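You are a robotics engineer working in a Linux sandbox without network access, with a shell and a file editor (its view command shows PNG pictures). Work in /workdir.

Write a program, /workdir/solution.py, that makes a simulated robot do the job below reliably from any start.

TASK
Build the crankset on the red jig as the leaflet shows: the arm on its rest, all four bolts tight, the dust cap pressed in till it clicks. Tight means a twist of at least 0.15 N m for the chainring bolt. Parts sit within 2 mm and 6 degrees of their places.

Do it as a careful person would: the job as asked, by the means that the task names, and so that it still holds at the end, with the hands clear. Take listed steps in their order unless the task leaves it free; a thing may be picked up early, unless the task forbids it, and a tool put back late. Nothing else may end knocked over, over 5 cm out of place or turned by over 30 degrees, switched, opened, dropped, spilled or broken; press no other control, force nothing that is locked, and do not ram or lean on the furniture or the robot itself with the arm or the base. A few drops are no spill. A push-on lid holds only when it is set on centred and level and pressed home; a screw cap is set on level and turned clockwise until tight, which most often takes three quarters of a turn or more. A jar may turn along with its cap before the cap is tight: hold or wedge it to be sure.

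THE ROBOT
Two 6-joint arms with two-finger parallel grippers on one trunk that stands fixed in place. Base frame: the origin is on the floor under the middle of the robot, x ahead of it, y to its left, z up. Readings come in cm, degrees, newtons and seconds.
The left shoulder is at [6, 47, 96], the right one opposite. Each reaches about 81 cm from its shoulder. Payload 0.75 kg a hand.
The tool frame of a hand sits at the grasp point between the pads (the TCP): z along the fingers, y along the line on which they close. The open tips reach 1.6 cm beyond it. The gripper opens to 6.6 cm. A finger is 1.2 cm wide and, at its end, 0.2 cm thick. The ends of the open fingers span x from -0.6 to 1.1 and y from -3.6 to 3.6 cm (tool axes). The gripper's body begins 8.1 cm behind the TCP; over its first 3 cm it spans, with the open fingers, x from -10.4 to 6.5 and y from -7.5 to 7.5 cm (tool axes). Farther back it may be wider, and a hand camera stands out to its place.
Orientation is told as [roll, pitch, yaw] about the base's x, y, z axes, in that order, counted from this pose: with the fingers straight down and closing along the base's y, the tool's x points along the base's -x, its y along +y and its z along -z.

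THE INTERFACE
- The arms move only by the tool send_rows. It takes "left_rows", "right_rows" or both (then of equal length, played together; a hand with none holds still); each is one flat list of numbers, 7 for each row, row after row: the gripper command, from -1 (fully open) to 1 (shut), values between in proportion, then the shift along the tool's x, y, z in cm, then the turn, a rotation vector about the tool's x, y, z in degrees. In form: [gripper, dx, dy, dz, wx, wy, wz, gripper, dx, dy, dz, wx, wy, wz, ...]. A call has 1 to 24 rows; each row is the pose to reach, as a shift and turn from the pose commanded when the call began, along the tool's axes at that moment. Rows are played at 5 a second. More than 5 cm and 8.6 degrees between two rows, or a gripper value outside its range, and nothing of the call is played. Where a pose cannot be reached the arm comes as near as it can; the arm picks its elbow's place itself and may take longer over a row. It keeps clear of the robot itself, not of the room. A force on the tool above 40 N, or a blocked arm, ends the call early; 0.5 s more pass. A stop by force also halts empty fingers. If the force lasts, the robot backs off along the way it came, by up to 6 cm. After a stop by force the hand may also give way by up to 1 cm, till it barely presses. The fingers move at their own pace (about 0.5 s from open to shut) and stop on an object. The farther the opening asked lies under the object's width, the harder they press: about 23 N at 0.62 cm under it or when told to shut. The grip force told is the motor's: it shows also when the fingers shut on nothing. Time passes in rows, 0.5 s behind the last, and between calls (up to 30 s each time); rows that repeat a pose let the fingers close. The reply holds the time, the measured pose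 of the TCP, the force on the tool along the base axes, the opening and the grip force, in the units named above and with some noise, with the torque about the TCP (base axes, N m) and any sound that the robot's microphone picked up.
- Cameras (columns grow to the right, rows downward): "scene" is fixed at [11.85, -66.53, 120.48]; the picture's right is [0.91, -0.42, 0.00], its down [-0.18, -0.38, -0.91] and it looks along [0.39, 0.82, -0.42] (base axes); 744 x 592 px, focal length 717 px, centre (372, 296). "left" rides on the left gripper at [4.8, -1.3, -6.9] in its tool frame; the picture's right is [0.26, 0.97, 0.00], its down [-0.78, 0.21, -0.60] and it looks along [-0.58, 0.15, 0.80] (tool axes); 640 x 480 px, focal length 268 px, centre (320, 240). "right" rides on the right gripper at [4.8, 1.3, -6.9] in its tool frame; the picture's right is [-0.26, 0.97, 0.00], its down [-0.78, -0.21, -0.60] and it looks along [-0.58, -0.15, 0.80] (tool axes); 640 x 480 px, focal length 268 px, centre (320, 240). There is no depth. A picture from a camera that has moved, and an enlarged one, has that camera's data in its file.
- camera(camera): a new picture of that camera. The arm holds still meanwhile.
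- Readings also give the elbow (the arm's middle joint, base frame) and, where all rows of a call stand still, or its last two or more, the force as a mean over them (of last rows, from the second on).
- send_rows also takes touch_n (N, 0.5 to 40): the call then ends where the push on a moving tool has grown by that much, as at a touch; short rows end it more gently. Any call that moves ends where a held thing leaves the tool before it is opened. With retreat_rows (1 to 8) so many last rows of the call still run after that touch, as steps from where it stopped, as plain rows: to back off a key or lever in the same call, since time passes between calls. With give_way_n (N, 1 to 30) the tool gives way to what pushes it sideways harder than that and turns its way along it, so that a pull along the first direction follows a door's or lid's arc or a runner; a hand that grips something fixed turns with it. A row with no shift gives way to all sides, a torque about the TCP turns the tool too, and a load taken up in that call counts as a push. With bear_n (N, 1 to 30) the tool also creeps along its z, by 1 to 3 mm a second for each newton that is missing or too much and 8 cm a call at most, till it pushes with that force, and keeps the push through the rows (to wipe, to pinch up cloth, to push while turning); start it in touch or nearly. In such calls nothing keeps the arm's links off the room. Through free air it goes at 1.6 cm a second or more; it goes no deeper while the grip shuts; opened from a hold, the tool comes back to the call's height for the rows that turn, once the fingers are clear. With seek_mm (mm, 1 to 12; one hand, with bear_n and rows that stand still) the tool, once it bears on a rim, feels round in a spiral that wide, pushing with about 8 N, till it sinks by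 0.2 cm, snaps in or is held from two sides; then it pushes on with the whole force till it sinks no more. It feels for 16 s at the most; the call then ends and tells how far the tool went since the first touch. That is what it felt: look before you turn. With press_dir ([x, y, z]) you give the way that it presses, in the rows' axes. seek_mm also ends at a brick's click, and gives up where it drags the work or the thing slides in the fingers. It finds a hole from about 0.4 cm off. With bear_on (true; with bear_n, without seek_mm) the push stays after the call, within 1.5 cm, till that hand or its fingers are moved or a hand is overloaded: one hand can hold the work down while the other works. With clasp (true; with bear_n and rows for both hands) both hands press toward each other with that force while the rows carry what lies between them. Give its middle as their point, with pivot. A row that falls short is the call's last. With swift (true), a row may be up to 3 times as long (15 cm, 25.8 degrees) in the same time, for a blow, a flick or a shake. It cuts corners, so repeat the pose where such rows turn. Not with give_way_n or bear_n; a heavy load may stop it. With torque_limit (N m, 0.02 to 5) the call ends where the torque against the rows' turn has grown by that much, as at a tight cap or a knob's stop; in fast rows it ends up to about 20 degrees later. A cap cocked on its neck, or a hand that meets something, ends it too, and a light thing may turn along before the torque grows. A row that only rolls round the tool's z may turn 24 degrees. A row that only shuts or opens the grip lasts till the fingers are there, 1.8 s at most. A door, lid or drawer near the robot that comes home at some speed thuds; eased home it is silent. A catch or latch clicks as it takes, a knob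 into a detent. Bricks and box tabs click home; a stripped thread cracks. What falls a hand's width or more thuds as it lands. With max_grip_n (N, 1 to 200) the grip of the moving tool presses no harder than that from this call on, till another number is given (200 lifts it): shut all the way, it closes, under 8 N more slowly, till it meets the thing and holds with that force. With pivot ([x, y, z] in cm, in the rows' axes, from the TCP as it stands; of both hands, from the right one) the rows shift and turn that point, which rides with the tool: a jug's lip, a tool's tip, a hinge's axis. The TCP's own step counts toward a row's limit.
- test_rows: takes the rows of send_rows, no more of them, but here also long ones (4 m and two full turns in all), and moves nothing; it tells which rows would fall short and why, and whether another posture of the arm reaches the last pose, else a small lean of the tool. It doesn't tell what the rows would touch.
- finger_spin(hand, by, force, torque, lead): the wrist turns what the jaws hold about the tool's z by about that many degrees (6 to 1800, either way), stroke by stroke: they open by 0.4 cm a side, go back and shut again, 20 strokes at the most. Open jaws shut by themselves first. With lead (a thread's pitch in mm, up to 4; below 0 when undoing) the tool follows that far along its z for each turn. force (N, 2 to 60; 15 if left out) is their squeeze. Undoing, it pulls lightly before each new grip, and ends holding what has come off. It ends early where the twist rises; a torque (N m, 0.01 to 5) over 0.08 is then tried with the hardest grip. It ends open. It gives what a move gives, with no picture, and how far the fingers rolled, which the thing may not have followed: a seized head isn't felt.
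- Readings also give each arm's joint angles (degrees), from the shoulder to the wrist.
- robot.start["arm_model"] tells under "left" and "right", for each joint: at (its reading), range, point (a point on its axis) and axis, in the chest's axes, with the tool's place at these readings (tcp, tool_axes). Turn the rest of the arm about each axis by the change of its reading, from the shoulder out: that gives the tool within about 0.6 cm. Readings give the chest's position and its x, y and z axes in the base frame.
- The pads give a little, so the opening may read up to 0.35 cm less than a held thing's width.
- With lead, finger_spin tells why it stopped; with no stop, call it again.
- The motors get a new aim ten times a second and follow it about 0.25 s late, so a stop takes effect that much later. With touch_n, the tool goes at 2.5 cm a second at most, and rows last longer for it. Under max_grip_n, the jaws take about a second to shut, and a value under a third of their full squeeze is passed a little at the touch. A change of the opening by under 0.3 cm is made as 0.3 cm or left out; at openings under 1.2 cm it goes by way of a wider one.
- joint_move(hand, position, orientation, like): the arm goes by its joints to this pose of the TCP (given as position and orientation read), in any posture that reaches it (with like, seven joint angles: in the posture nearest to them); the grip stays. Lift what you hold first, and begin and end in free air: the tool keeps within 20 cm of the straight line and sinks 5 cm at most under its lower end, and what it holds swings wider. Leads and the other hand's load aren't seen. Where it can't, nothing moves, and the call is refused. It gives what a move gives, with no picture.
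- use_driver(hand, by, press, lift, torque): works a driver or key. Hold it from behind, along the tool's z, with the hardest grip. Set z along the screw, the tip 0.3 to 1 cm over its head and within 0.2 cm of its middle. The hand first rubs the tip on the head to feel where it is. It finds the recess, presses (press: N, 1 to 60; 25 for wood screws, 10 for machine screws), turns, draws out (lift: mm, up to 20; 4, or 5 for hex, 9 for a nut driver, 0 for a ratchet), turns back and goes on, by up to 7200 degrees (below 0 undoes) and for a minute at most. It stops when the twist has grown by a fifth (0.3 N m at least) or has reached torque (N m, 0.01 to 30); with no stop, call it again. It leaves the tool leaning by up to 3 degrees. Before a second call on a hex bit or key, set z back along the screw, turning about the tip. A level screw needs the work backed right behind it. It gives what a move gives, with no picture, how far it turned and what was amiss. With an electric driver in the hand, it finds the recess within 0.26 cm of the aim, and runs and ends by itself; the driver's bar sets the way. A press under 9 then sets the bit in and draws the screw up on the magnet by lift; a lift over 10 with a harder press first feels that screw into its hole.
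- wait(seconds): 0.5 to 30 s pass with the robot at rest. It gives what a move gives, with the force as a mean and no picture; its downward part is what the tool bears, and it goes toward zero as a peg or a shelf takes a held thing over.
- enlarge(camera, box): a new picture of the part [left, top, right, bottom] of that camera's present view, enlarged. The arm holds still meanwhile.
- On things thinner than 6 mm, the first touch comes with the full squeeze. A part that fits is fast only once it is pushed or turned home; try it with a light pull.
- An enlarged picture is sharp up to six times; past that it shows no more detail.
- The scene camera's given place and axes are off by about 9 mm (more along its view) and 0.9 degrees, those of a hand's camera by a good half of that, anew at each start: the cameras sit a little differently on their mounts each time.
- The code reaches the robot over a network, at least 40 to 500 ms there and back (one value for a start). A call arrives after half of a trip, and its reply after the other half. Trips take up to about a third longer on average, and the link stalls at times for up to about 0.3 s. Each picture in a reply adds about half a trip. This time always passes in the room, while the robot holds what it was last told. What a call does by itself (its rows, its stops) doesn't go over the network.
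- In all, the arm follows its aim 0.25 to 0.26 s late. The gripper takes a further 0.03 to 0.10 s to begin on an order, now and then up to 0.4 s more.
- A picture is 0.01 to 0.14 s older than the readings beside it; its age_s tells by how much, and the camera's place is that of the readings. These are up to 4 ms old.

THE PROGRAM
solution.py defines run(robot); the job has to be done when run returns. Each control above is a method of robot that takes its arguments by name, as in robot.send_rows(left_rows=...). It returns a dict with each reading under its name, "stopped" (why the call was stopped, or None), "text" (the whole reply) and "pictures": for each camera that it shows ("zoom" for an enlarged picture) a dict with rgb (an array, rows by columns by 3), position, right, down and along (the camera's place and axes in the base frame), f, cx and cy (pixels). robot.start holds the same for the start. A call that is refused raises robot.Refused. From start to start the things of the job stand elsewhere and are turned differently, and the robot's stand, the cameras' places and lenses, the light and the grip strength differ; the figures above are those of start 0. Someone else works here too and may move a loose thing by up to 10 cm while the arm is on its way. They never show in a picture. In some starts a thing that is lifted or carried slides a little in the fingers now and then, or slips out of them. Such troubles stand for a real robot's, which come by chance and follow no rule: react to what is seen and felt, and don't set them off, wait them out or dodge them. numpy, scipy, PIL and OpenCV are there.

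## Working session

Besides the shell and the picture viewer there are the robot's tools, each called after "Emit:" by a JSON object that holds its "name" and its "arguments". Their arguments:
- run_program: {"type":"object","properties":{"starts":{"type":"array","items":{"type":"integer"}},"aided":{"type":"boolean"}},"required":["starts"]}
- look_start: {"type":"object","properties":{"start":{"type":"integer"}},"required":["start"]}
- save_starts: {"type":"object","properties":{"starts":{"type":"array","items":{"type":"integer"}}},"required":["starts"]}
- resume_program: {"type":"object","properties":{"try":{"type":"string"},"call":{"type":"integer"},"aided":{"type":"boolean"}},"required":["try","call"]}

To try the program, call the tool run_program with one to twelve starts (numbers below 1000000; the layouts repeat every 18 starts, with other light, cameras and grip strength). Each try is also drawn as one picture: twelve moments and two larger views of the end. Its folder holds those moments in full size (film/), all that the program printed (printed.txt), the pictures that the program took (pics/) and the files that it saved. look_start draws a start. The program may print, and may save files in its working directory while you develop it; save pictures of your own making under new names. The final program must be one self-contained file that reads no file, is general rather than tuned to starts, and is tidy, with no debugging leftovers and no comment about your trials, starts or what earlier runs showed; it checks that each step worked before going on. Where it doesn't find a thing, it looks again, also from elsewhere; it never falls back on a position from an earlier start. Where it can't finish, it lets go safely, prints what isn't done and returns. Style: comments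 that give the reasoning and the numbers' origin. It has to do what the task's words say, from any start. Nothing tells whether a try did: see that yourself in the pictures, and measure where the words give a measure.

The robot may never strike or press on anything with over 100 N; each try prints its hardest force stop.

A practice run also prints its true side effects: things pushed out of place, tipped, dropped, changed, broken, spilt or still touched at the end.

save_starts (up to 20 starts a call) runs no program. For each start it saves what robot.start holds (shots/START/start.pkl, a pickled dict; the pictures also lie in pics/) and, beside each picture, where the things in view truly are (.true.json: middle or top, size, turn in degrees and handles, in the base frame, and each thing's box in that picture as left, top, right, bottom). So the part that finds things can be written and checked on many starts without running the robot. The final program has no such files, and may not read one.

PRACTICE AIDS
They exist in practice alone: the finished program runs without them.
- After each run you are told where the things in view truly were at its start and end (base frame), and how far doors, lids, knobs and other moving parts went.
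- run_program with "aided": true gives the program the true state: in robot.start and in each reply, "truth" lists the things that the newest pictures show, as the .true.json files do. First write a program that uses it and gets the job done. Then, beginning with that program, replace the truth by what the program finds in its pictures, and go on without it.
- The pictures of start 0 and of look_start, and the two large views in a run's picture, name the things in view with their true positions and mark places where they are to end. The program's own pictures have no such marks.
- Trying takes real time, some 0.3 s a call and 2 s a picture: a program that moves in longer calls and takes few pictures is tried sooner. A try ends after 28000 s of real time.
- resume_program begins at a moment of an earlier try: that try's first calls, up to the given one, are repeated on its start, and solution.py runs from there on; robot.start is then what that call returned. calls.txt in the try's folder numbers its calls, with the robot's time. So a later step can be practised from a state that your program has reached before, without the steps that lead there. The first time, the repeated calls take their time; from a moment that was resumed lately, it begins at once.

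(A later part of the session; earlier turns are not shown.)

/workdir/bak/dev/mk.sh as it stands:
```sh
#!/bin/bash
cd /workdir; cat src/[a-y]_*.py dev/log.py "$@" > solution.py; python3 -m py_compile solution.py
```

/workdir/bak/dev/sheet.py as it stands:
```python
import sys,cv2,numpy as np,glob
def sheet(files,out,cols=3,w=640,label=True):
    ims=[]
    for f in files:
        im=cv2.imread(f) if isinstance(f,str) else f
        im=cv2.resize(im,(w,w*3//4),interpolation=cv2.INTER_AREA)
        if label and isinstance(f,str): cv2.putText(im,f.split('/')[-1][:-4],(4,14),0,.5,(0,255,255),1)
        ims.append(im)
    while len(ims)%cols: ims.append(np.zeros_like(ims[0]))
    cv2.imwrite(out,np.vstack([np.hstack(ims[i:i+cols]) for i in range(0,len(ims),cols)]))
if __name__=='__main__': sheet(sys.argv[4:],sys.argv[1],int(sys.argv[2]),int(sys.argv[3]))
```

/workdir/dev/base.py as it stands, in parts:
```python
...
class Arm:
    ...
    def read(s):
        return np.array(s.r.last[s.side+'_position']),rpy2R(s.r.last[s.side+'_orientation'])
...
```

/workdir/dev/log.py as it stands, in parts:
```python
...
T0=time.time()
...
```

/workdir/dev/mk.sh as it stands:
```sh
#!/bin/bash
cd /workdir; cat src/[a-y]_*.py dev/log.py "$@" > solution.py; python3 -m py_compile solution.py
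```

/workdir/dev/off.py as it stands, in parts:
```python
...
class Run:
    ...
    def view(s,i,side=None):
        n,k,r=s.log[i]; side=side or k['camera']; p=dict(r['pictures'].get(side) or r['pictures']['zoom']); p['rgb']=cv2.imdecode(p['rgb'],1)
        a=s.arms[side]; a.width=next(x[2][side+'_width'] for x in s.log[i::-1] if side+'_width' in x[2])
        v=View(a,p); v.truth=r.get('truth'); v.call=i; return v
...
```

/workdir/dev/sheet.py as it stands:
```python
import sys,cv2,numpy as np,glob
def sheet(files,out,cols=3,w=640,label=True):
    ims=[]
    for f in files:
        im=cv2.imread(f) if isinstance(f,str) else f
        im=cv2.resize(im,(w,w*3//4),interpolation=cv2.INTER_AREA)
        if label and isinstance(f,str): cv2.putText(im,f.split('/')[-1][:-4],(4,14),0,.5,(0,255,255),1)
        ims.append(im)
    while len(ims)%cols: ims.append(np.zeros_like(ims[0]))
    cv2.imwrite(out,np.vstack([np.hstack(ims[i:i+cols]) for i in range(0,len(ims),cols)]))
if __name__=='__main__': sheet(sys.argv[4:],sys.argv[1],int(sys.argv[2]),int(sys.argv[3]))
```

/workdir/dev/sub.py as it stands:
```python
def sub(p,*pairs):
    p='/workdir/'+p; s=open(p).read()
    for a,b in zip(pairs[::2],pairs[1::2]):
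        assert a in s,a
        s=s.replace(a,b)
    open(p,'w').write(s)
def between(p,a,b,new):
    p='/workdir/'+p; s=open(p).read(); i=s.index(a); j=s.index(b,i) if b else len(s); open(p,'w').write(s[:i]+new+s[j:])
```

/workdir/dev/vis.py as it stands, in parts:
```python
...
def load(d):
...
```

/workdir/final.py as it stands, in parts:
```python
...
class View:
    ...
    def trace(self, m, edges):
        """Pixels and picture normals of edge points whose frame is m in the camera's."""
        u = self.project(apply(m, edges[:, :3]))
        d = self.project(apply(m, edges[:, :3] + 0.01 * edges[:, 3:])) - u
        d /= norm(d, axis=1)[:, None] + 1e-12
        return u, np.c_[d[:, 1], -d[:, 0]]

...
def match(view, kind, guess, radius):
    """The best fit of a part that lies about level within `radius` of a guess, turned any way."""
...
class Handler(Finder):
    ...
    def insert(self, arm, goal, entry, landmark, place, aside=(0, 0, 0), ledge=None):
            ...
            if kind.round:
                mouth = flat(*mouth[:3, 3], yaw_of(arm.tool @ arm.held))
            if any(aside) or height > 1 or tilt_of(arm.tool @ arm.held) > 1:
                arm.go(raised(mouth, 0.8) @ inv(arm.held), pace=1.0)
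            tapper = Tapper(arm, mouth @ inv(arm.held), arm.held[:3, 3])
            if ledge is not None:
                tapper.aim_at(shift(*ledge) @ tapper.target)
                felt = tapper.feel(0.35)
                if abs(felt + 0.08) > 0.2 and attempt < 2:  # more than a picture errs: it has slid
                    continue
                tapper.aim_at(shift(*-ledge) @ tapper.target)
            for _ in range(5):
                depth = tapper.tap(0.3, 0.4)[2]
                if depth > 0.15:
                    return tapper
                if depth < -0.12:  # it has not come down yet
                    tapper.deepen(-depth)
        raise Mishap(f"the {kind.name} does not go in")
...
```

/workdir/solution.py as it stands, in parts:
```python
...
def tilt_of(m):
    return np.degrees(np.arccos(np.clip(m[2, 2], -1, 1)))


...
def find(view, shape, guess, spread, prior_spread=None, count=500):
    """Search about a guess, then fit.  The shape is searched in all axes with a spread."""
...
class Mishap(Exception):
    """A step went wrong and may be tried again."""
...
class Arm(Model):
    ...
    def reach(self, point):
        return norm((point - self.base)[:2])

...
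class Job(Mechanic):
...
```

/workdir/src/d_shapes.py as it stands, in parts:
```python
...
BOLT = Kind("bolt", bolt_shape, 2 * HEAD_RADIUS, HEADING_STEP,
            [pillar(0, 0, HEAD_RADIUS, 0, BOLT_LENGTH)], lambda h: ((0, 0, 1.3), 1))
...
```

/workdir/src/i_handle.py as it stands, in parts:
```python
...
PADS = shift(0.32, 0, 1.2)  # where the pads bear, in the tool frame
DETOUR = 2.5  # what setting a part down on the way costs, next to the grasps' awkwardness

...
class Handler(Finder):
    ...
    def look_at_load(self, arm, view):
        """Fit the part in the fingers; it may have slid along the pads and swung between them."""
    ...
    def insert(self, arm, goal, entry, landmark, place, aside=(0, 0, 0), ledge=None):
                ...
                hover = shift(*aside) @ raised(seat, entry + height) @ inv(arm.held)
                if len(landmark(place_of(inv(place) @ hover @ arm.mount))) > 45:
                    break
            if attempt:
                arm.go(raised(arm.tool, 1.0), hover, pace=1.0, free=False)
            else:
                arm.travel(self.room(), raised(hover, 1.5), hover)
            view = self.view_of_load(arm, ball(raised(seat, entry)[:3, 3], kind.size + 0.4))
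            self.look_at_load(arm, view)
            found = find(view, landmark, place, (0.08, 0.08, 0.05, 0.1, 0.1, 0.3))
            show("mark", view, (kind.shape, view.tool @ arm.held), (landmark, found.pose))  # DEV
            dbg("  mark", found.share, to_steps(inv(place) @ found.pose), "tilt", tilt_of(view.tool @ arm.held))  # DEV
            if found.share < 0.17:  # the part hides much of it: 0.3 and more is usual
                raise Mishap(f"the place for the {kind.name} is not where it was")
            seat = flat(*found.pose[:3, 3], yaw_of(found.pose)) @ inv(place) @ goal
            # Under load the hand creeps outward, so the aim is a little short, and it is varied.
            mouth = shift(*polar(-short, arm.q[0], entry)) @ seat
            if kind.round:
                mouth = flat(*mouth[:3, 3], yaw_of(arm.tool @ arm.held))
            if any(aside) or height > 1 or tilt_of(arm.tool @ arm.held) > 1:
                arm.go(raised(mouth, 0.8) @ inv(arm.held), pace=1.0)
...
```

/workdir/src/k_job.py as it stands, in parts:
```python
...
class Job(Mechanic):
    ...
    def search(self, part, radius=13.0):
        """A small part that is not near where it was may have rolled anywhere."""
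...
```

```bash
cd /workdir; cd runs/040_start59; ls | head; ls pics | grep png | tail -32 | tr '\n' ' '; echo; head -3 calls.txt | cut -c1-250; sed -n '505,545p' calls.txt | cut -c1-150
```

```text
calls.txt
film
film.png
pics
printed.txt
solution.py
553_zoom.png 554_zoom.png 555_zoom.png 557_left.png 558_zoom.png 559_zoom.png 562_right.png 563_zoom.png 564_zoom.png 565_zoom.png 566_zoom.png 567_zoom.png 568_zoom.png 569_zoom.png 571_right.png 572_zoom.png 573_zoom.png 574_zoom.png 575_zoom.png 576_zoom.png 578_zoom.png 579_zoom.png 581_right.png 582_zoom.png 583_zoom.png 584_zoom.png 585_zoom.png 586_zoom.png 587_zoom.png 589_right.png 590_zoom.png 591_zoom.png 
1 0.8 s joint_move
2 1.6 s joint_move
3 4.2 s send_rows
505 882.0 s enlarge
506 886.3 s send_rows
507 889.9 s send_rows
508 890.0 s camera
509 890.2 s enlarge
510 891.1 s enlarge
511 892.1 s enlarge
512 893.1 s enlarge
513 896.2 s enlarge
514 898.8 s enlarge
515 901.1 s enlarge
516 904.2 s send_rows
517 904.3 s camera
518 904.5 s enlarge
519 905.9 s enlarge
520 907.0 s enlarge
521 908.0 s enlarge
522 909.1 s enlarge
523 910.5 s enlarge
524 911.8 s enlarge
525 915.6 s send_rows
526 915.7 s camera
527 915.9 s enlarge
528 917.1 s enlarge
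529 918.3 s enlarge
530 919.4 s enlarge
531 923.0 s enlarge
532 925.2 s enlarge
533 930.9 s send_rows
534 931.0 s camera
535 931.2 s enlarge
536 932.5 s enlarge
537 943.2 s send_rows
538 944.0 s joint_move
539 944.8 s send_rows
540 946.2 s send_rows
541 947.0 s joint_move
542 949.8 s send_rows
```

View /workdir/runs/040_start59/film.png

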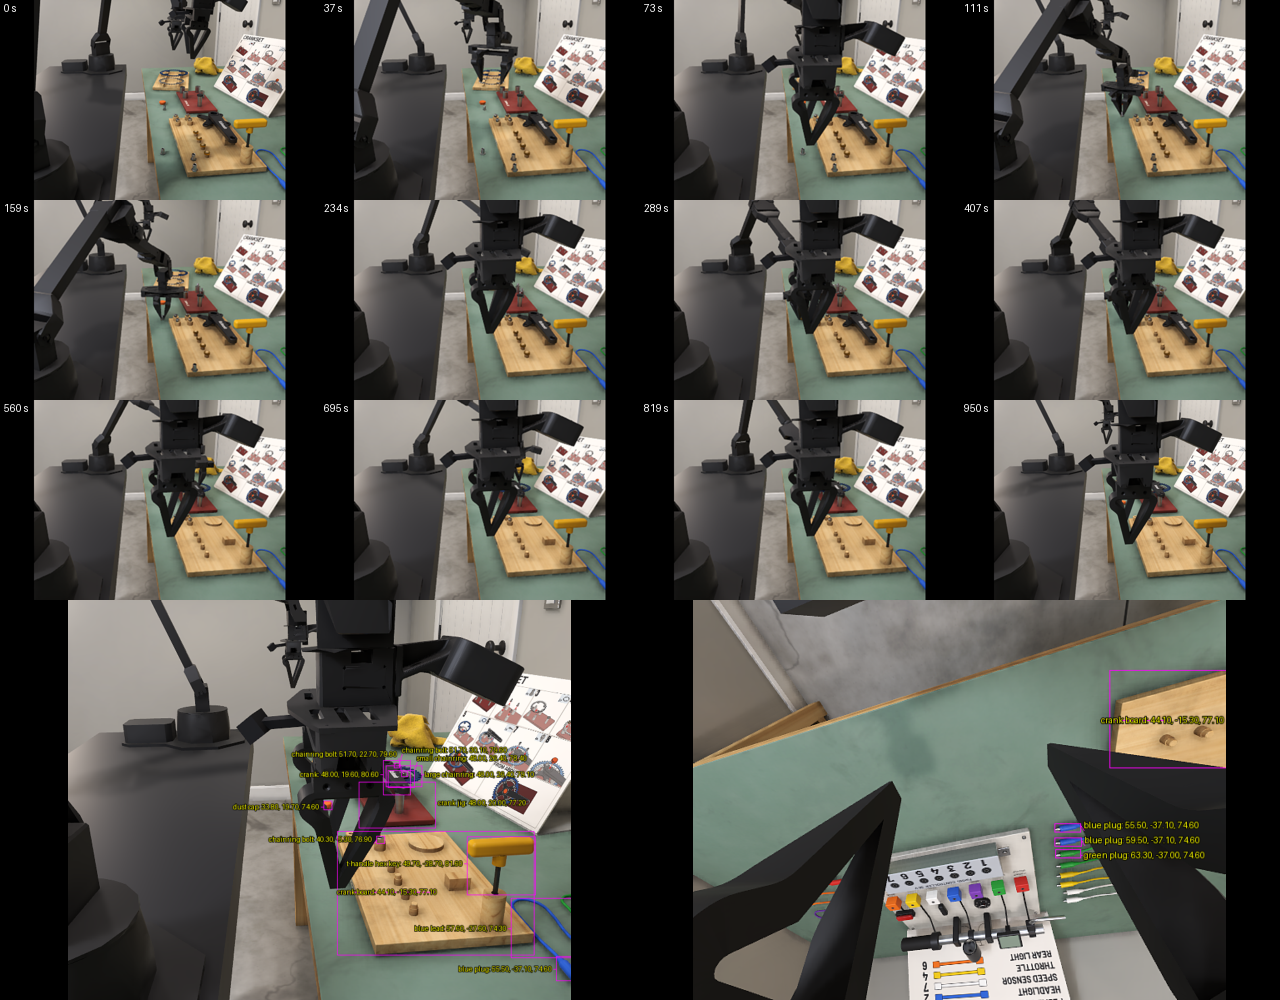

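```bash
cd /workdir/runs/040_start59; awk '$1>=440 && $1<=506 {printf "%s:%s:%s ", $1,$2,substr($4,1,4)} END{print ""}' calls.txt; grep -n -v "send_rows$\|enlarge$\|camera$\|joint_move$" calls.txt | head; ls pics | grep png | awk -F_ '$1>=440 && $1<=553' | tr '\n' ' '; cat pics/553_zoom.json | head -c 600
```

```text
440:796.2:send 441:797.5:send 442:799.1:send 443:800.9:send 444:802.4:send 445:804.0:send 446:805.6:send 447:807.2:send 448:808.2:send 449:808.3:enla 450:810.7:send 451:812.2:send 452:813.8:send 453:815.4:send 454:817.0:send 455:818.6:send 456:819.8:send 457:819.9:enla 458:821.7:send 459:822.6:send 460:824.5:send 461:826.0:send 462:827.0:send 463:829.1:send 464:831.1:send 465:832.9:send 466:833.9:send 467:836.4:send 468:837.2:send 469:838.2:join 470:839.2:send 471:840.0:join 472:842.8:send 473:842.8:came 474:845.1:send 475:845.2:enla 476:846.3:send 477:847.7:send 478:848.5:join 479:849.5:send 480:850.5:join 481:852.4:send 482:852.5:came 483:854.1:send 484:854.2:came 485:854.4:enla 486:855.7:enla 487:857.0:enla 488:859.7:send 489:859.8:came 490:860.0:enla 491:863.5:send 492:863.6:came 493:863.8:enla 494:864.9:enla 495:865.9:enla 496:867.0:enla 497:872.6:send 498:872.7:came 499:872.9:enla 500:874.3:enla 501:875.7:enla 502:880.4:send 503:880.5:came 504:880.7:enla 505:882.0:enla 506:886.3:send 
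440_zoom.png 442_zoom.png 449_zoom.png 457_zoom.png 459_zoom.png 474_zoom.png 476_zoom.png 483_zoom.png 485_zoom.png 491_zoom.png 501_zoom.png 510_zoom.png 526_left.png 528_zoom.png 535_left.png 537_left.png 538_zoom.png 539_zoom.png 540_zoom.png 542_left.png 543_zoom.png 546_left.png 547_zoom.png 548_zoom.png 549_zoom.png 550_zoom.png 552_left.png 553_zoom.png {"position": [38.97, 18.31, 100.54], "right": [-0.5027, 0.8613, -0.0737], "down": [0.6841, 0.4484, 0.5753], "along": [0.5286, 0.2388, -0.8146], "f": 1606.2, "cx": 668.0, "cy": 1176.0, "age_s": 0.035}
```

```bash
cd /workdir; p=runs/040_start59/pics; awk '$1>=424 && $1<=440 {printf "%s:%s:%s ", $1,$2,substr($4,1,4)} END{print ""}' runs/040_start59/calls.txt; rm -f /tmp/a.png; python3 dev/sheet.py /tmp/a.png 3 520 $p/485_zoom.png $p/491_zoom.png $p/501_zoom.png $p/510_zoom.png $p/526_left.png $p/528_zoom.png
```

```text
424:771.8:send 425:771.9:enla 426:773.9:send 427:774.9:send 428:777.5:send 429:778.7:send 430:781.5:send 431:781.5:enla 432:786.0:send 433:786.1:enla 434:787.7:send 435:788.5:send 436:789.5:send 437:790.7:send 438:795.1:send 439:795.2:enla 440:796.2:send 
```

View /tmp/a.png

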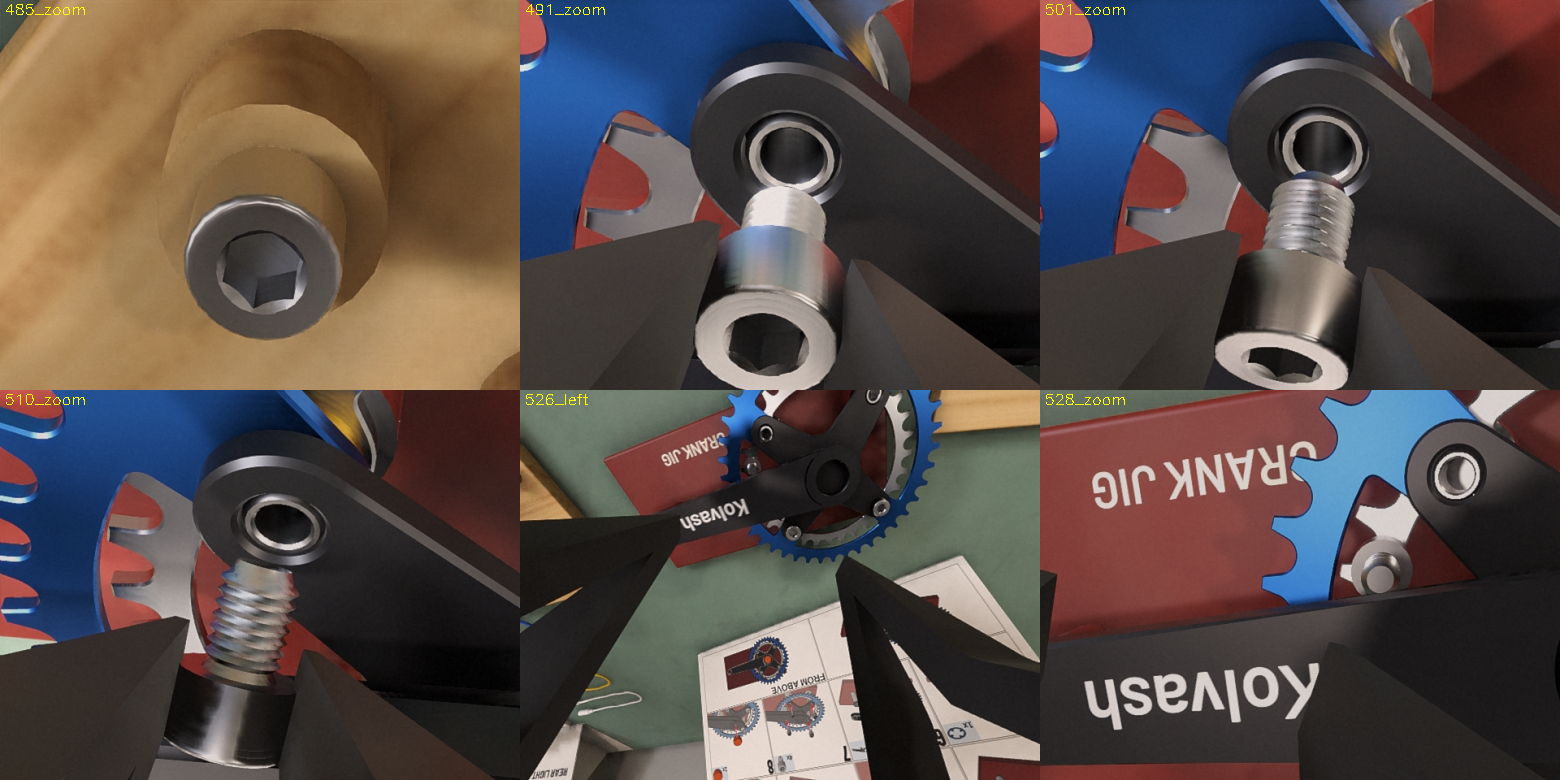

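```bash
cd /workdir; python3 - <<'E'
import json,numpy as np,glob,re
p='runs/040_start59/pics/'
A={}
for n in (491,501,510):
    j=json.load(open(p+f'{n}_zoom.json')); A[n]=np.array([j['right'],j['down'],j['along']])
ang=lambda a,b:np.degrees(np.arccos((np.trace(a@b.T)-1)/2))
print('hand turned',ang(A[491],A[501]),ang(A[501],A[510]))
for f in sorted(glob.glob('runs/03[4-9]*/dbg.txt')):
    step='';out=[]
    for l in open(f,errors='ignore'):
        if '] == ' in l: step=l.split('== ')[1].strip()
        m=re.search(r'mark .*tilt ([\d.]+)',l)
        if m and re.match(r'\d+ bolt',step): out.append('%s:%.1f'%(step[-1],float(m[1])))
    ck=[x.split('/')[-1][2:-4] for x in glob.glob(f[:-7]+'ck15_*')]
    if out: print(f[5:-8],ck,' '.join(out))
E
ls -dt runs/* | head -24 | tr '\n' ' '; grep -n "def tilt_of" -A4 src/a_geom.py
```

```text
hand turned 1.5322123637881855 17.094535326765204
034_start17 [] 2:2.9 3:5.3
034_start3 [] 2:1.1 3:2.4
034_start4 ['15_393'] 1:3.0 4:2.1
034_start9 [] 2:1.5 3:0.8
035_start10 ['15_363'] 1:2.0
035_start15 [] 3:0.6 4:1.1
035_start2 [] 2:3.0
035_start8 ['15_439'] 1:1.9
038_start60 ['15_384'] 1:6.8 2:0.9 3:0.8 4:0.5
038_start62 ['15_429'] 1:1.4 2:1.4 3:2.0 4:0.8
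038_start64 ['15_341'] 1:1.4 1:5.9 1:0.8 2:1.9 3:1.5 4:1.3
038_start69 ['15_354'] 1:2.7 2:2.3 3:2.3 4:1.3
039_start56 ['15_357'] 1:1.9 2:0.7 3:3.9 4:2.9
039_start58 ['15_347'] 1:2.2
039_start66 ['15_370'] 1:1.6 2:1.2 3:0.8 4:0.5
runs/040_start63 runs/040_start71 runs/040_start55 runs/040_start59 runs/039_start66 runs/039_start56 runs/039_start80 runs/039_start58 runs/038_start62 runs/038_start64 runs/038_start60 runs/038_start69 runs/037_start9 runs/037_start10 runs/037_start15 runs/037_start2 runs/036_start15 runs/036_start8 runs/036_start9 runs/036_start10 runs/035_start8 runs/035_start10 runs/035_start15 runs/035_start2 63:def tilt_of(m):
64-    return np.degrees(np.arccos(np.clip(m[2, 2], -1, 1)))
65-
66-
67-def wrap(angle, period=360.0):
```

```bash
cd /workdir; python3 - <<'E'
exec(open('dev/sub.py').read())
sub('src/i_handle.py',"""            self.look_at_load(arm, view)
            found = find(view, landmark, place, (0.08, 0.08, 0.05, 0.1, 0.1, 0.3))
""","""            self.look_at_load(arm, view)
            if kind is BOLT and tilt_of(view.tool @ arm.held) > MOST_SWING:
                raise Mishap("the bolt has swung in the fingers")
            found = find(view, landmark, place, (0.08, 0.08, 0.05, 0.1, 0.1, 0.3))
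""")
sub('src/i_handle.py',"""DETOUR = 2.5 ""","""# A bolt that swings by more is badly held: further taps could drop it among the rings, out of reach.
MOST_SWING = 11  # degrees, which moves its end by the radius of its nut's bore
DETOUR = 2.5 """)
E
grep -n "^SHANK\|^BOLT_LENGTH\|BORE\|SHANK_RADIUS" src/d_shapes.py | head -5 | cut -c1-150
cat > dev/e23.py <<'E'
import calendar
RESUME='/workdir/runs/039_start58/ck15_347.pkl'
def ORDER(job,steps,first): return range(first,first+1)
class Late(Exception): pass
_dbg=dbg
STOP=calendar.timegm(time.gmtime()[:3]+(4,34,0))
def dbg(*a):
    global MOST_SWING
    _dbg(*a)
    if a and a[0]=='MISHAP': MOST_SWING=11
    if time.time()-T0>11*60 or STOP<time.time()<STOP+3600: raise Late('wall time')
MOST_SWING=-1
Job.withdraw=lambda s: None
E
rm -f /tmp/hd; dev/mk.sh dev/main.py dev/e23.py; python3 -c "
import ast; ast.parse(open('/workdir/solution.py').read()); print('ok')"; ls runs/039_start58/ck15*
```

```text
57:BOLT_LENGTH, SHANK_LENGTH, HEAD_RADIUS, SHANK_RADIUS = 1.9, 1.1, 0.65, 0.39
133:    shank = wall(eye, SHANK_RADIUS, 0.13, SHANK_LENGTH, 6, 10)
138:    threads = rough([facing(eye, SHANK_RADIUS, z, 4, 40) for z in np.linspace(0.2, 0.9, 8)])
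142:    return unhidden(np.vstack(edges), eye, [(0, 0, 0.27, 0, 0.2), (0, 0, SHANK_RADIUS - 0.01, 0.15, SHANK_LENGTH),
ok
runs/039_start58/ck15_347.pkl
```

Emit:
{"name": "resume_program", "arguments": {"try": "039_start58", "call": 347}}

```text
start 58: the program ran to its end; ended at 608 s after 0 calls; force stops 0; side effects: none; picture: runs/041_start58/film.png
truly, at the start (base frame, cm): small chainring middle [50.6, 31.4, 77.0], turned -94.0 degrees; large chainring middle [51.9, 49.7, 77.0], turned -94.0 degrees; crank middle [50.9, -22.5, 77.8], turned -89.0 degrees; sleeve nut middle [46.1, -45.0, 74.8], turned 173.0 degrees; chainring spacer middle [42.7, -24.4, 76.9], turned -89.0 degrees; sleeve nut middle [41.6, -40.4, 76.5], turned -133.0 degrees; chainring spacer middle [42.8, -28.4, 76.9], turned -89.0 degrees; sleeve nut middle [37.0, -38.8, 76.5], turned 94.0 degrees; chainring spacer middle [42.9, -32.4, 76.9], turned -89.0 degrees; sleeve nut middle [37.5, -46.2, 74.8], turned -148.0 degrees; chainring spacer middle [43.0, -36.4, 76.9], turned -89.0 degrees; dust cap middle [34.5, -8.5, 74.6], turned -121.0 degrees; chainring bolt middle [38.3, -12.5, 76.9], turned -89.0 degrees; chainring bolt middle [38.4, -16.5, 76.9], turned -89.0 degrees; chainring bolt middle [42.5, -12.4, 76.9], turned -89.0 degrees; chainring bolt middle [42.6, -16.4, 76.9], turned -89.0 degrees
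truly, at the end (base frame, cm): small chainring middle [50.2, 13.6, 78.4], turned -93.0 degrees; large chainring middle [50.2, 13.6, 79.1], turned -93.0 degrees; crank middle [49.7, 7.0, 80.9], turned -93.0 degrees; sleeve nut middle [53.7, 9.8, 78.8], turned 147.0 degrees; sleeve nut middle [46.3, 10.2, 78.8], turned -93.0 degrees; dust cap middle [34.5, -8.5, 74.6], turned -121.0 degrees; chainring bolt middle [38.3, -12.5, 76.9], turned -89.0 degrees; chainring bolt middle [38.3, -16.5, 76.9], turned -89.0 degrees; chainring bolt middle [42.5, -12.4, 76.9], turned -89.0 degrees; chainring bolt middle [42.5, -16.4, 76.9], turned -89.0 degrees; crank jig middle [49.9, 7.2, 77.2], turned -93.0 degrees; t-handle hex key middle [52.2, -39.7, 81.6], turned -89.0 degrees; crankset leaflet middle [83.9, 8.7, 87.3], turned -87.0 degrees; chainring board middle [51.3, 41.2, 75.4], turned -94.0 degrees; crank board middle [46.4, -26.3, 77.1], turned -89.0 degrees; blue plug middle [60.5, -52.1, 74.6], turned 0.0 degrees
Traceback (most recent call last):
  File "solution.py", line 2912, in run
    Pk(open('ck%02d_%d.pkl'%(i,robot.n),'wb')).dump((job,i)); dbg('==',i,steps[i][0]); robot.save()
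                                                              ~~~^^^^^^^^^^^^^^^^^^^^
  File "solution.py", line 2934, in dbg
    if time.time()-T0>11*60 or STOP<time.time()<STOP+3600: raise Late('wall time')
                                                           ^^^^^^^^^^^^^^^^^^^^^^^
<run_path>.Late: wall time
```

```bash
cd /workdir; python3 - <<'E'
exec(open('dev/sub.py').read())
sub('src/i_handle.py',"MOST_SWING = 11  # degrees, which moves its end by the radius of its nut's bore","MOST_SWING = 11  # degrees; a sound grip yields by up to 7")
E
cat > dev/e23.py <<'E'
RESUME='/workdir/runs/039_start58/ck15_347.pkl'
def ORDER(job,steps,first): return range(first,first+1)
class Late(Exception): pass
_dbg=dbg
def dbg(*a):
    global MOST_SWING
    _dbg(*a)
    if a and a[0]=='MISHAP': MOST_SWING=11
    if time.time()-T0>8*60 or ROBOT.n>110: raise Late('wall time')
MOST_SWING=-1
Job.withdraw=lambda s: None
_run=run
def run(robot):
    global T0
    T0=time.time(); _run(robot)
E
python3 dev/final.py; dev/mk.sh dev/main.py dev/e23.py; cat runs/041_start58/dbg.txt
```

```text
undefined set()
unused {'run', '_'}
unused attrs set()
local post_shape {'eye'}
2820 lines
[0 608 16m] == 15 bolt 1
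```

```bash
cd /workdir; S=$(date -d "04:38:00" +%s); sed -i "s/or ROBOT.n>110/or ROBOT.n>110 or $S<time.time()<$S+3600/" dev/e23.py; dev/mk.sh dev/main.py dev/e23.py; tail -9 solution.py | head -3
```

```text
    _dbg(*a)
    if a and a[0]=='MISHAP': MOST_SWING=11
    if time.time()-T0>8*60 or ROBOT.n>110 or 1798259880<time.time()<1798259880+3600: raise Late('wall time')
```

Emit:
{"name": "resume_program", "arguments": {"try": "039_start58", "call": 347}}

```text
start 58: the program ran to its end; ended at 712 s after 63 calls; force stops 0; side effects: none; picture: runs/042_start58/film.png
truly, at the start (base frame, cm): small chainring middle [50.6, 31.4, 77.0], turned -94.0 degrees; large chainring middle [51.9, 49.7, 77.0], turned -94.0 degrees; crank middle [50.9, -22.5, 77.8], turned -89.0 degrees; sleeve nut middle [46.1, -45.0, 74.8], turned 173.0 degrees; chainring spacer middle [42.7, -24.4, 76.9], turned -89.0 degrees; sleeve nut middle [41.6, -40.4, 76.5], turned -133.0 degrees; chainring spacer middle [42.8, -28.4, 76.9], turned -89.0 degrees; sleeve nut middle [37.0, -38.8, 76.5], turned 94.0 degrees; chainring spacer middle [42.9, -32.4, 76.9], turned -89.0 degrees; sleeve nut middle [37.5, -46.2, 74.8], turned -148.0 degrees; chainring spacer middle [43.0, -36.4, 76.9], turned -89.0 degrees; dust cap middle [34.5, -8.5, 74.6], turned -121.0 degrees; chainring bolt middle [38.3, -12.5, 76.9], turned -89.0 degrees; chainring bolt middle [38.4, -16.5, 76.9], turned -89.0 degrees; chainring bolt middle [42.5, -12.4, 76.9], turned -89.0 degrees; chainring bolt middle [42.6, -16.4, 76.9], turned -89.0 degrees
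truly, at the end (base frame, cm): small chainring middle [50.2, 13.7, 78.4], turned -93.0 degrees; large chainring middle [50.2, 13.6, 79.1], turned -93.0 degrees; crank middle [49.8, 6.9, 80.6], turned -93.0 degrees; sleeve nut middle [46.7, 17.5, 78.8], turned -153.0 degrees; sleeve nut middle [54.1, 17.1, 78.8], turned -153.0 degrees; sleeve nut middle [53.7, 9.8, 78.8], turned 146.0 degrees; sleeve nut middle [46.3, 10.2, 78.8], turned -93.0 degrees; dust cap middle [34.5, -8.5, 74.6], turned -121.0 degrees; chainring bolt middle [53.7, 9.8, 80.3], turned -25.0 degrees; chainring bolt middle [38.3, -16.5, 76.9], turned -89.0 degrees; chainring bolt middle [42.5, -12.4, 76.9], turned -89.0 degrees; chainring bolt middle [42.5, -16.4, 76.9], turned -89.0 degrees; crank jig middle [49.9, 7.2, 77.2], turned -93.0 degrees; t-handle hex key middle [52.2, -39.7, 81.6], turned -89.0 degrees; crankset leaflet middle [83.9, 8.7, 87.3], turned -87.0 degrees; chainring board middle [51.3, 41.2, 75.4], turned -94.0 degrees
Trying again: the bolt has swung in the fingers.
DONE
```

```bash
cd /workdir; python3 dev/final.py >/dev/null; cp final.py solution.py; diff bak/solution_040.py solution.py; grep -v "  tap" runs/042_start58/dbg.txt | cut -c1-130; grep -h "crank middle" /dev/null; rm -f /tmp/a.png; python3 dev/sheet.py /tmp/a.png 3 520 runs/040_start55/film.png runs/040_start63/film.png runs/040_start71/film.png; ls runs/040_start55/film | tail -4; for s in 55 63 71; do ls runs/040_start$s/pics | grep png | sort -n | tail -3 | tr '\n' ' '; done
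```

```text
1695a1696,1697
> # A bolt that swings by more is badly held: further taps could drop it among the rings, out of reach.
> MOST_SWING = 11  # degrees; a sound grip yields by up to 7
1958a1961,1962
>             if kind is BOLT and tilt_of(view.tool @ arm.held) > MOST_SWING:
>                 raise Mishap("the bolt has swung in the fingers")
[0 608 0m] == 15 bolt 1
[0 608 0m]   way 4.158 right (array([37., -3., 74.]), np.float64(0.0))
[1 614 0m]   plan right 0.018 lean 0
[3 618 0m]   sight bolt 0.76 [ 0.1  -0.06  0.15 -0.01  0.    0.  ]
[3 618 0m]   plan right 0.018 lean 0
[6 621 0m]   gripped [-0.05  0.11  0.04  0.02] width 1.22 25.0
[9 625 1m]   load 0.878 [-0.02  0.01 -0.08  0.73 -1.02  0.  ]
[10 627 1m]   down 0.209 0.418 [3.3, 5.5, -3.8]
[11 629 1m]   down 0.045 0.418 [1.7, 2.8, 0.6]
[14 636 1m]   plan left 1.64 lean 20
[16 640 1m]   sight bolt 0.773 [-0.18  0.18  0.   -0.    0.01 -0.  ]
[16 640 1m]   plan left 1.64 lean 20
[21 647 1m]   gripped [-0.07  0.06 -0.14 -0.06] width 1.17 25.2
[24 652 1m]   load 0.691 [ 0.02  0.02  0.09  0.02 -1.26  0.  ]
[24 652 1m] MISHAP the bolt has swung in the fingers 
[28 660 1m]   load 0.768 [ 0.03 -0.02 -0.06 -0.8  -0.76 -0.  ]
[29 662 2m]   down -0.069 0.0 [-0.2, 0.2, -1.8]
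[35 671 2m]   jig 0.435 [-0.02  0.    5.31  0.01  0.04 -0.33]
[35 671 2m]   way 1.848 left False
[35 671 2m]   plan left 1.848 lean 20
[37 676 2m]   sight bolt 0.745 [-0.04 -0.02  0.1   0.01 -0.05 -0.  ]
[37 676 2m]   plan left 1.859 lean 20
[41 681 2m]   gripped [ 0.05 -0.05  0.1  -0.01] width 1.22 25.1
[44 688 2m]   load 0.71 [-0.01  0.01  0.08 -0.16 -1.45  0.  ]
[44 688 2m]   mark 0.391 [-0.02  0.16  0.04 -0.02 -0.    0.  ] tilt 1.522
[47 692 2m]   ledge -0.422
[49 694 2m]   load 0.621 [-0.03 -0.   -0.   -0.83  3.49 -0.  ]
[49 694 2m]   load 0.69 [-0.02 -0.01 -0.02 -2.03  3.52  0.  ]
[49 694 2m]   mark 0.286 [ 0.    0.09  0.06  0.01 -0.01  0.  ] tilt 3.433
[52 698 3m]   ledge -0.372
[54 700 3m]   load 0.62 [-0.01 -0.   -0.01 -0.89  1.72  0.  ]
[54 700 3m]   load 0.609 [-0.01 -0.   -0.01 -1.09  1.91  0.  ]
[54 700 3m]   mark 0.426 [ 0.03  0.08  0.1  -0.   -0.   -0.  ] tilt 1.726
[57 704 3m]   ledge 0.076
[63 712 4m]   sight bolt 0.645 [-0.13 -0.1   0.18  0.03 -0.03  0.  ]
[63 712 4m] END
08_787s.png
09_927s.png
10_1142s.png
11_1281s.png
754_zoom.png 762_zoom.png 764_zoom.png 855_zoom.png 859_zoom.png 861_zoom.png 776_zoom.png 780_zoom.png 782_zoom.png 
```

```bash
cd /workdir; python3 - <<'E'
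exec(open('dev/sub.py').read())
sub('src/i_handle.py',"""                if abs(felt + 0.08) > 0.2 and attempt < 2:  # more than a picture errs: it has slid
""","""                # More than a picture errs: the part has slid, or what lies under it sits too high.
                if abs(felt + 0.08) > 0.2 and attempt < 2:
""")
E
python3 dev/final.py; cp final.py solution.py; cp final.py bak/solution_final.py; diff bak/solution_040.py solution.py; python3 -c "
import importlib.util as u
s=u.spec_from_file_location('s','solution.py'); m=u.module_from_spec(s); s.loader.exec_module(m); print(m.run.__name__, m.MOST_SWING)"; grep -c "DEV\|dbg\|RESUME\|pickle" solution.py
R=runs/040_start; rm -f /tmp/a.png; python3 dev/sheet.py /tmp/a.png 3 480 ${R}55/pics/764_zoom.png ${R}63/pics/861_zoom.png ${R}71/pics/782_zoom.png ${R}55/film/11_* ${R}63/film/11_* ${R}71/film/11_*; for s in 55 63 71; do echo $s $(grep -c Trying ${R}$s/printed.txt); done; for d in 038_start60 038_start62 038_start64 038_start69 039_start56 039_start58 039_start66 039_start80; do echo "$d: $(grep -h Trying runs/$d/printed.txt | sort | uniq -c | tr -s ' \n' ' ' | sed 's/Trying again://g' | cut -c1-260)"; done
```

```text
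undefined set()
unused {'_', 'run'}
unused attrs set()
local post_shape {'eye'}
2821 lines
1695a1696,1697
> # A bolt that swings by more is badly held: further taps could drop it among the rings, out of reach.
> MOST_SWING = 11  # degrees; a sound grip yields by up to 7
1958a1961,1962
>             if kind is BOLT and tilt_of(view.tool @ arm.held) > MOST_SWING:
>                 raise Mishap("the bolt has swung in the fingers")
1973c1977,1978
<                 if abs(felt + 0.08) > 0.2 and attempt < 2:  # more than a picture errs: it has slid
---
>                 # More than a picture errs: the part has slid, or what lies under it sits too high.
>                 if abs(felt + 0.08) > 0.2 and attempt < 2:
run 11
0
55 0
63 0
71 0
038_start60:  1  the right arm stopped: stopped in row 3 (right hand): the held thing left the tool; the commanded pose is now the measured one. 
038_start62:  1  the hex key does not go into its holder. 3  the left arm stopped: stopped in row 1 (left hand): the force on the tool passed its limit at 40 N (the readings are from after the stop); the commanded pose is now the measured one. 1  the left arm stopped: stop
038_start64: 
038_start69:  1  the spacer is not where it was. 
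039_start56:  1  the right arm stopped: stopped in row 9 (right hand): the held thing left the tool; the commanded pose is now the measured one. 1  the spacer is not in the fingers. 1  the spacer is not where it was. 
039_start58:  1  the bolt has not stayed in its place. 2  zero-size array to reduction operation minimum which has no identity. 
039_start66:  14  a bolt's head is not to be seen. 1  the hex key does not go into a bolt. 1  the hex key has not found the spider. 
039_start80:  1  the spacer is not in the fingers. 1  the spacer is not where it was. 
```

View /tmp/a.png

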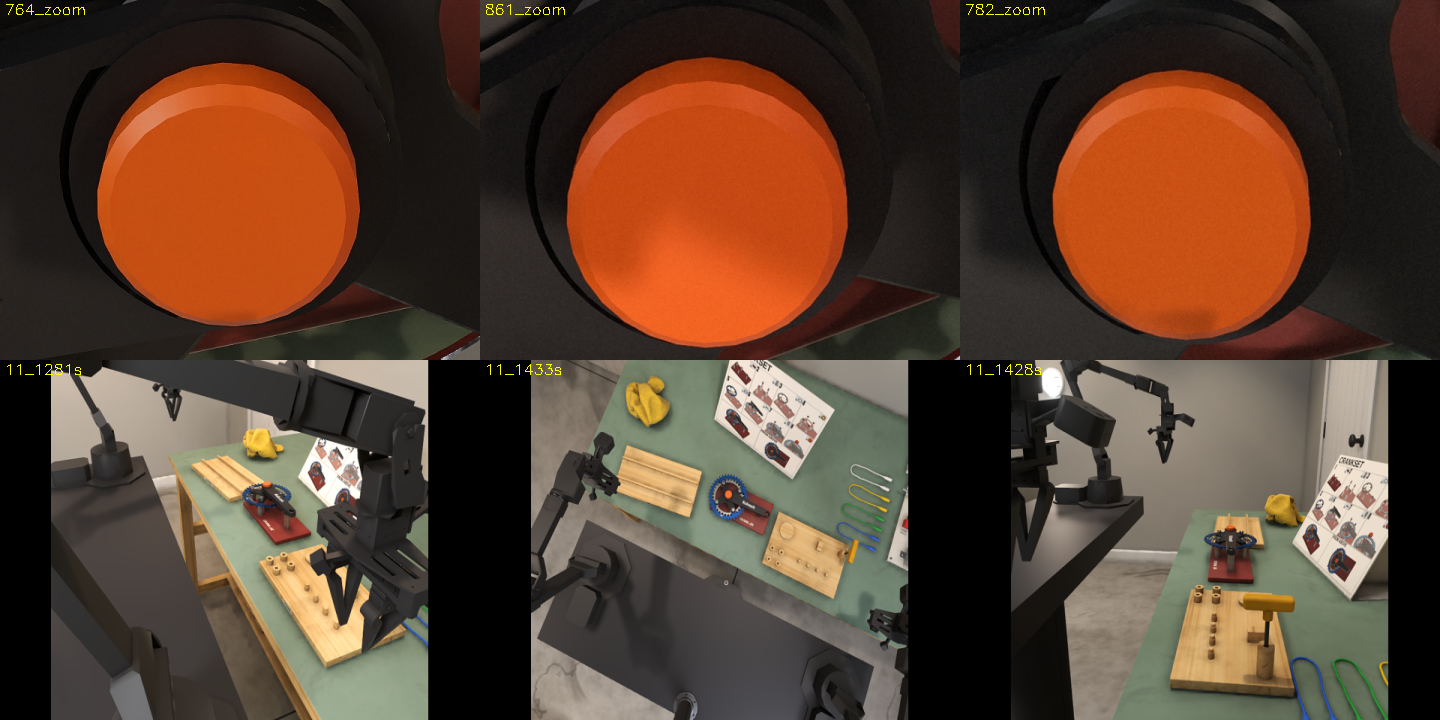

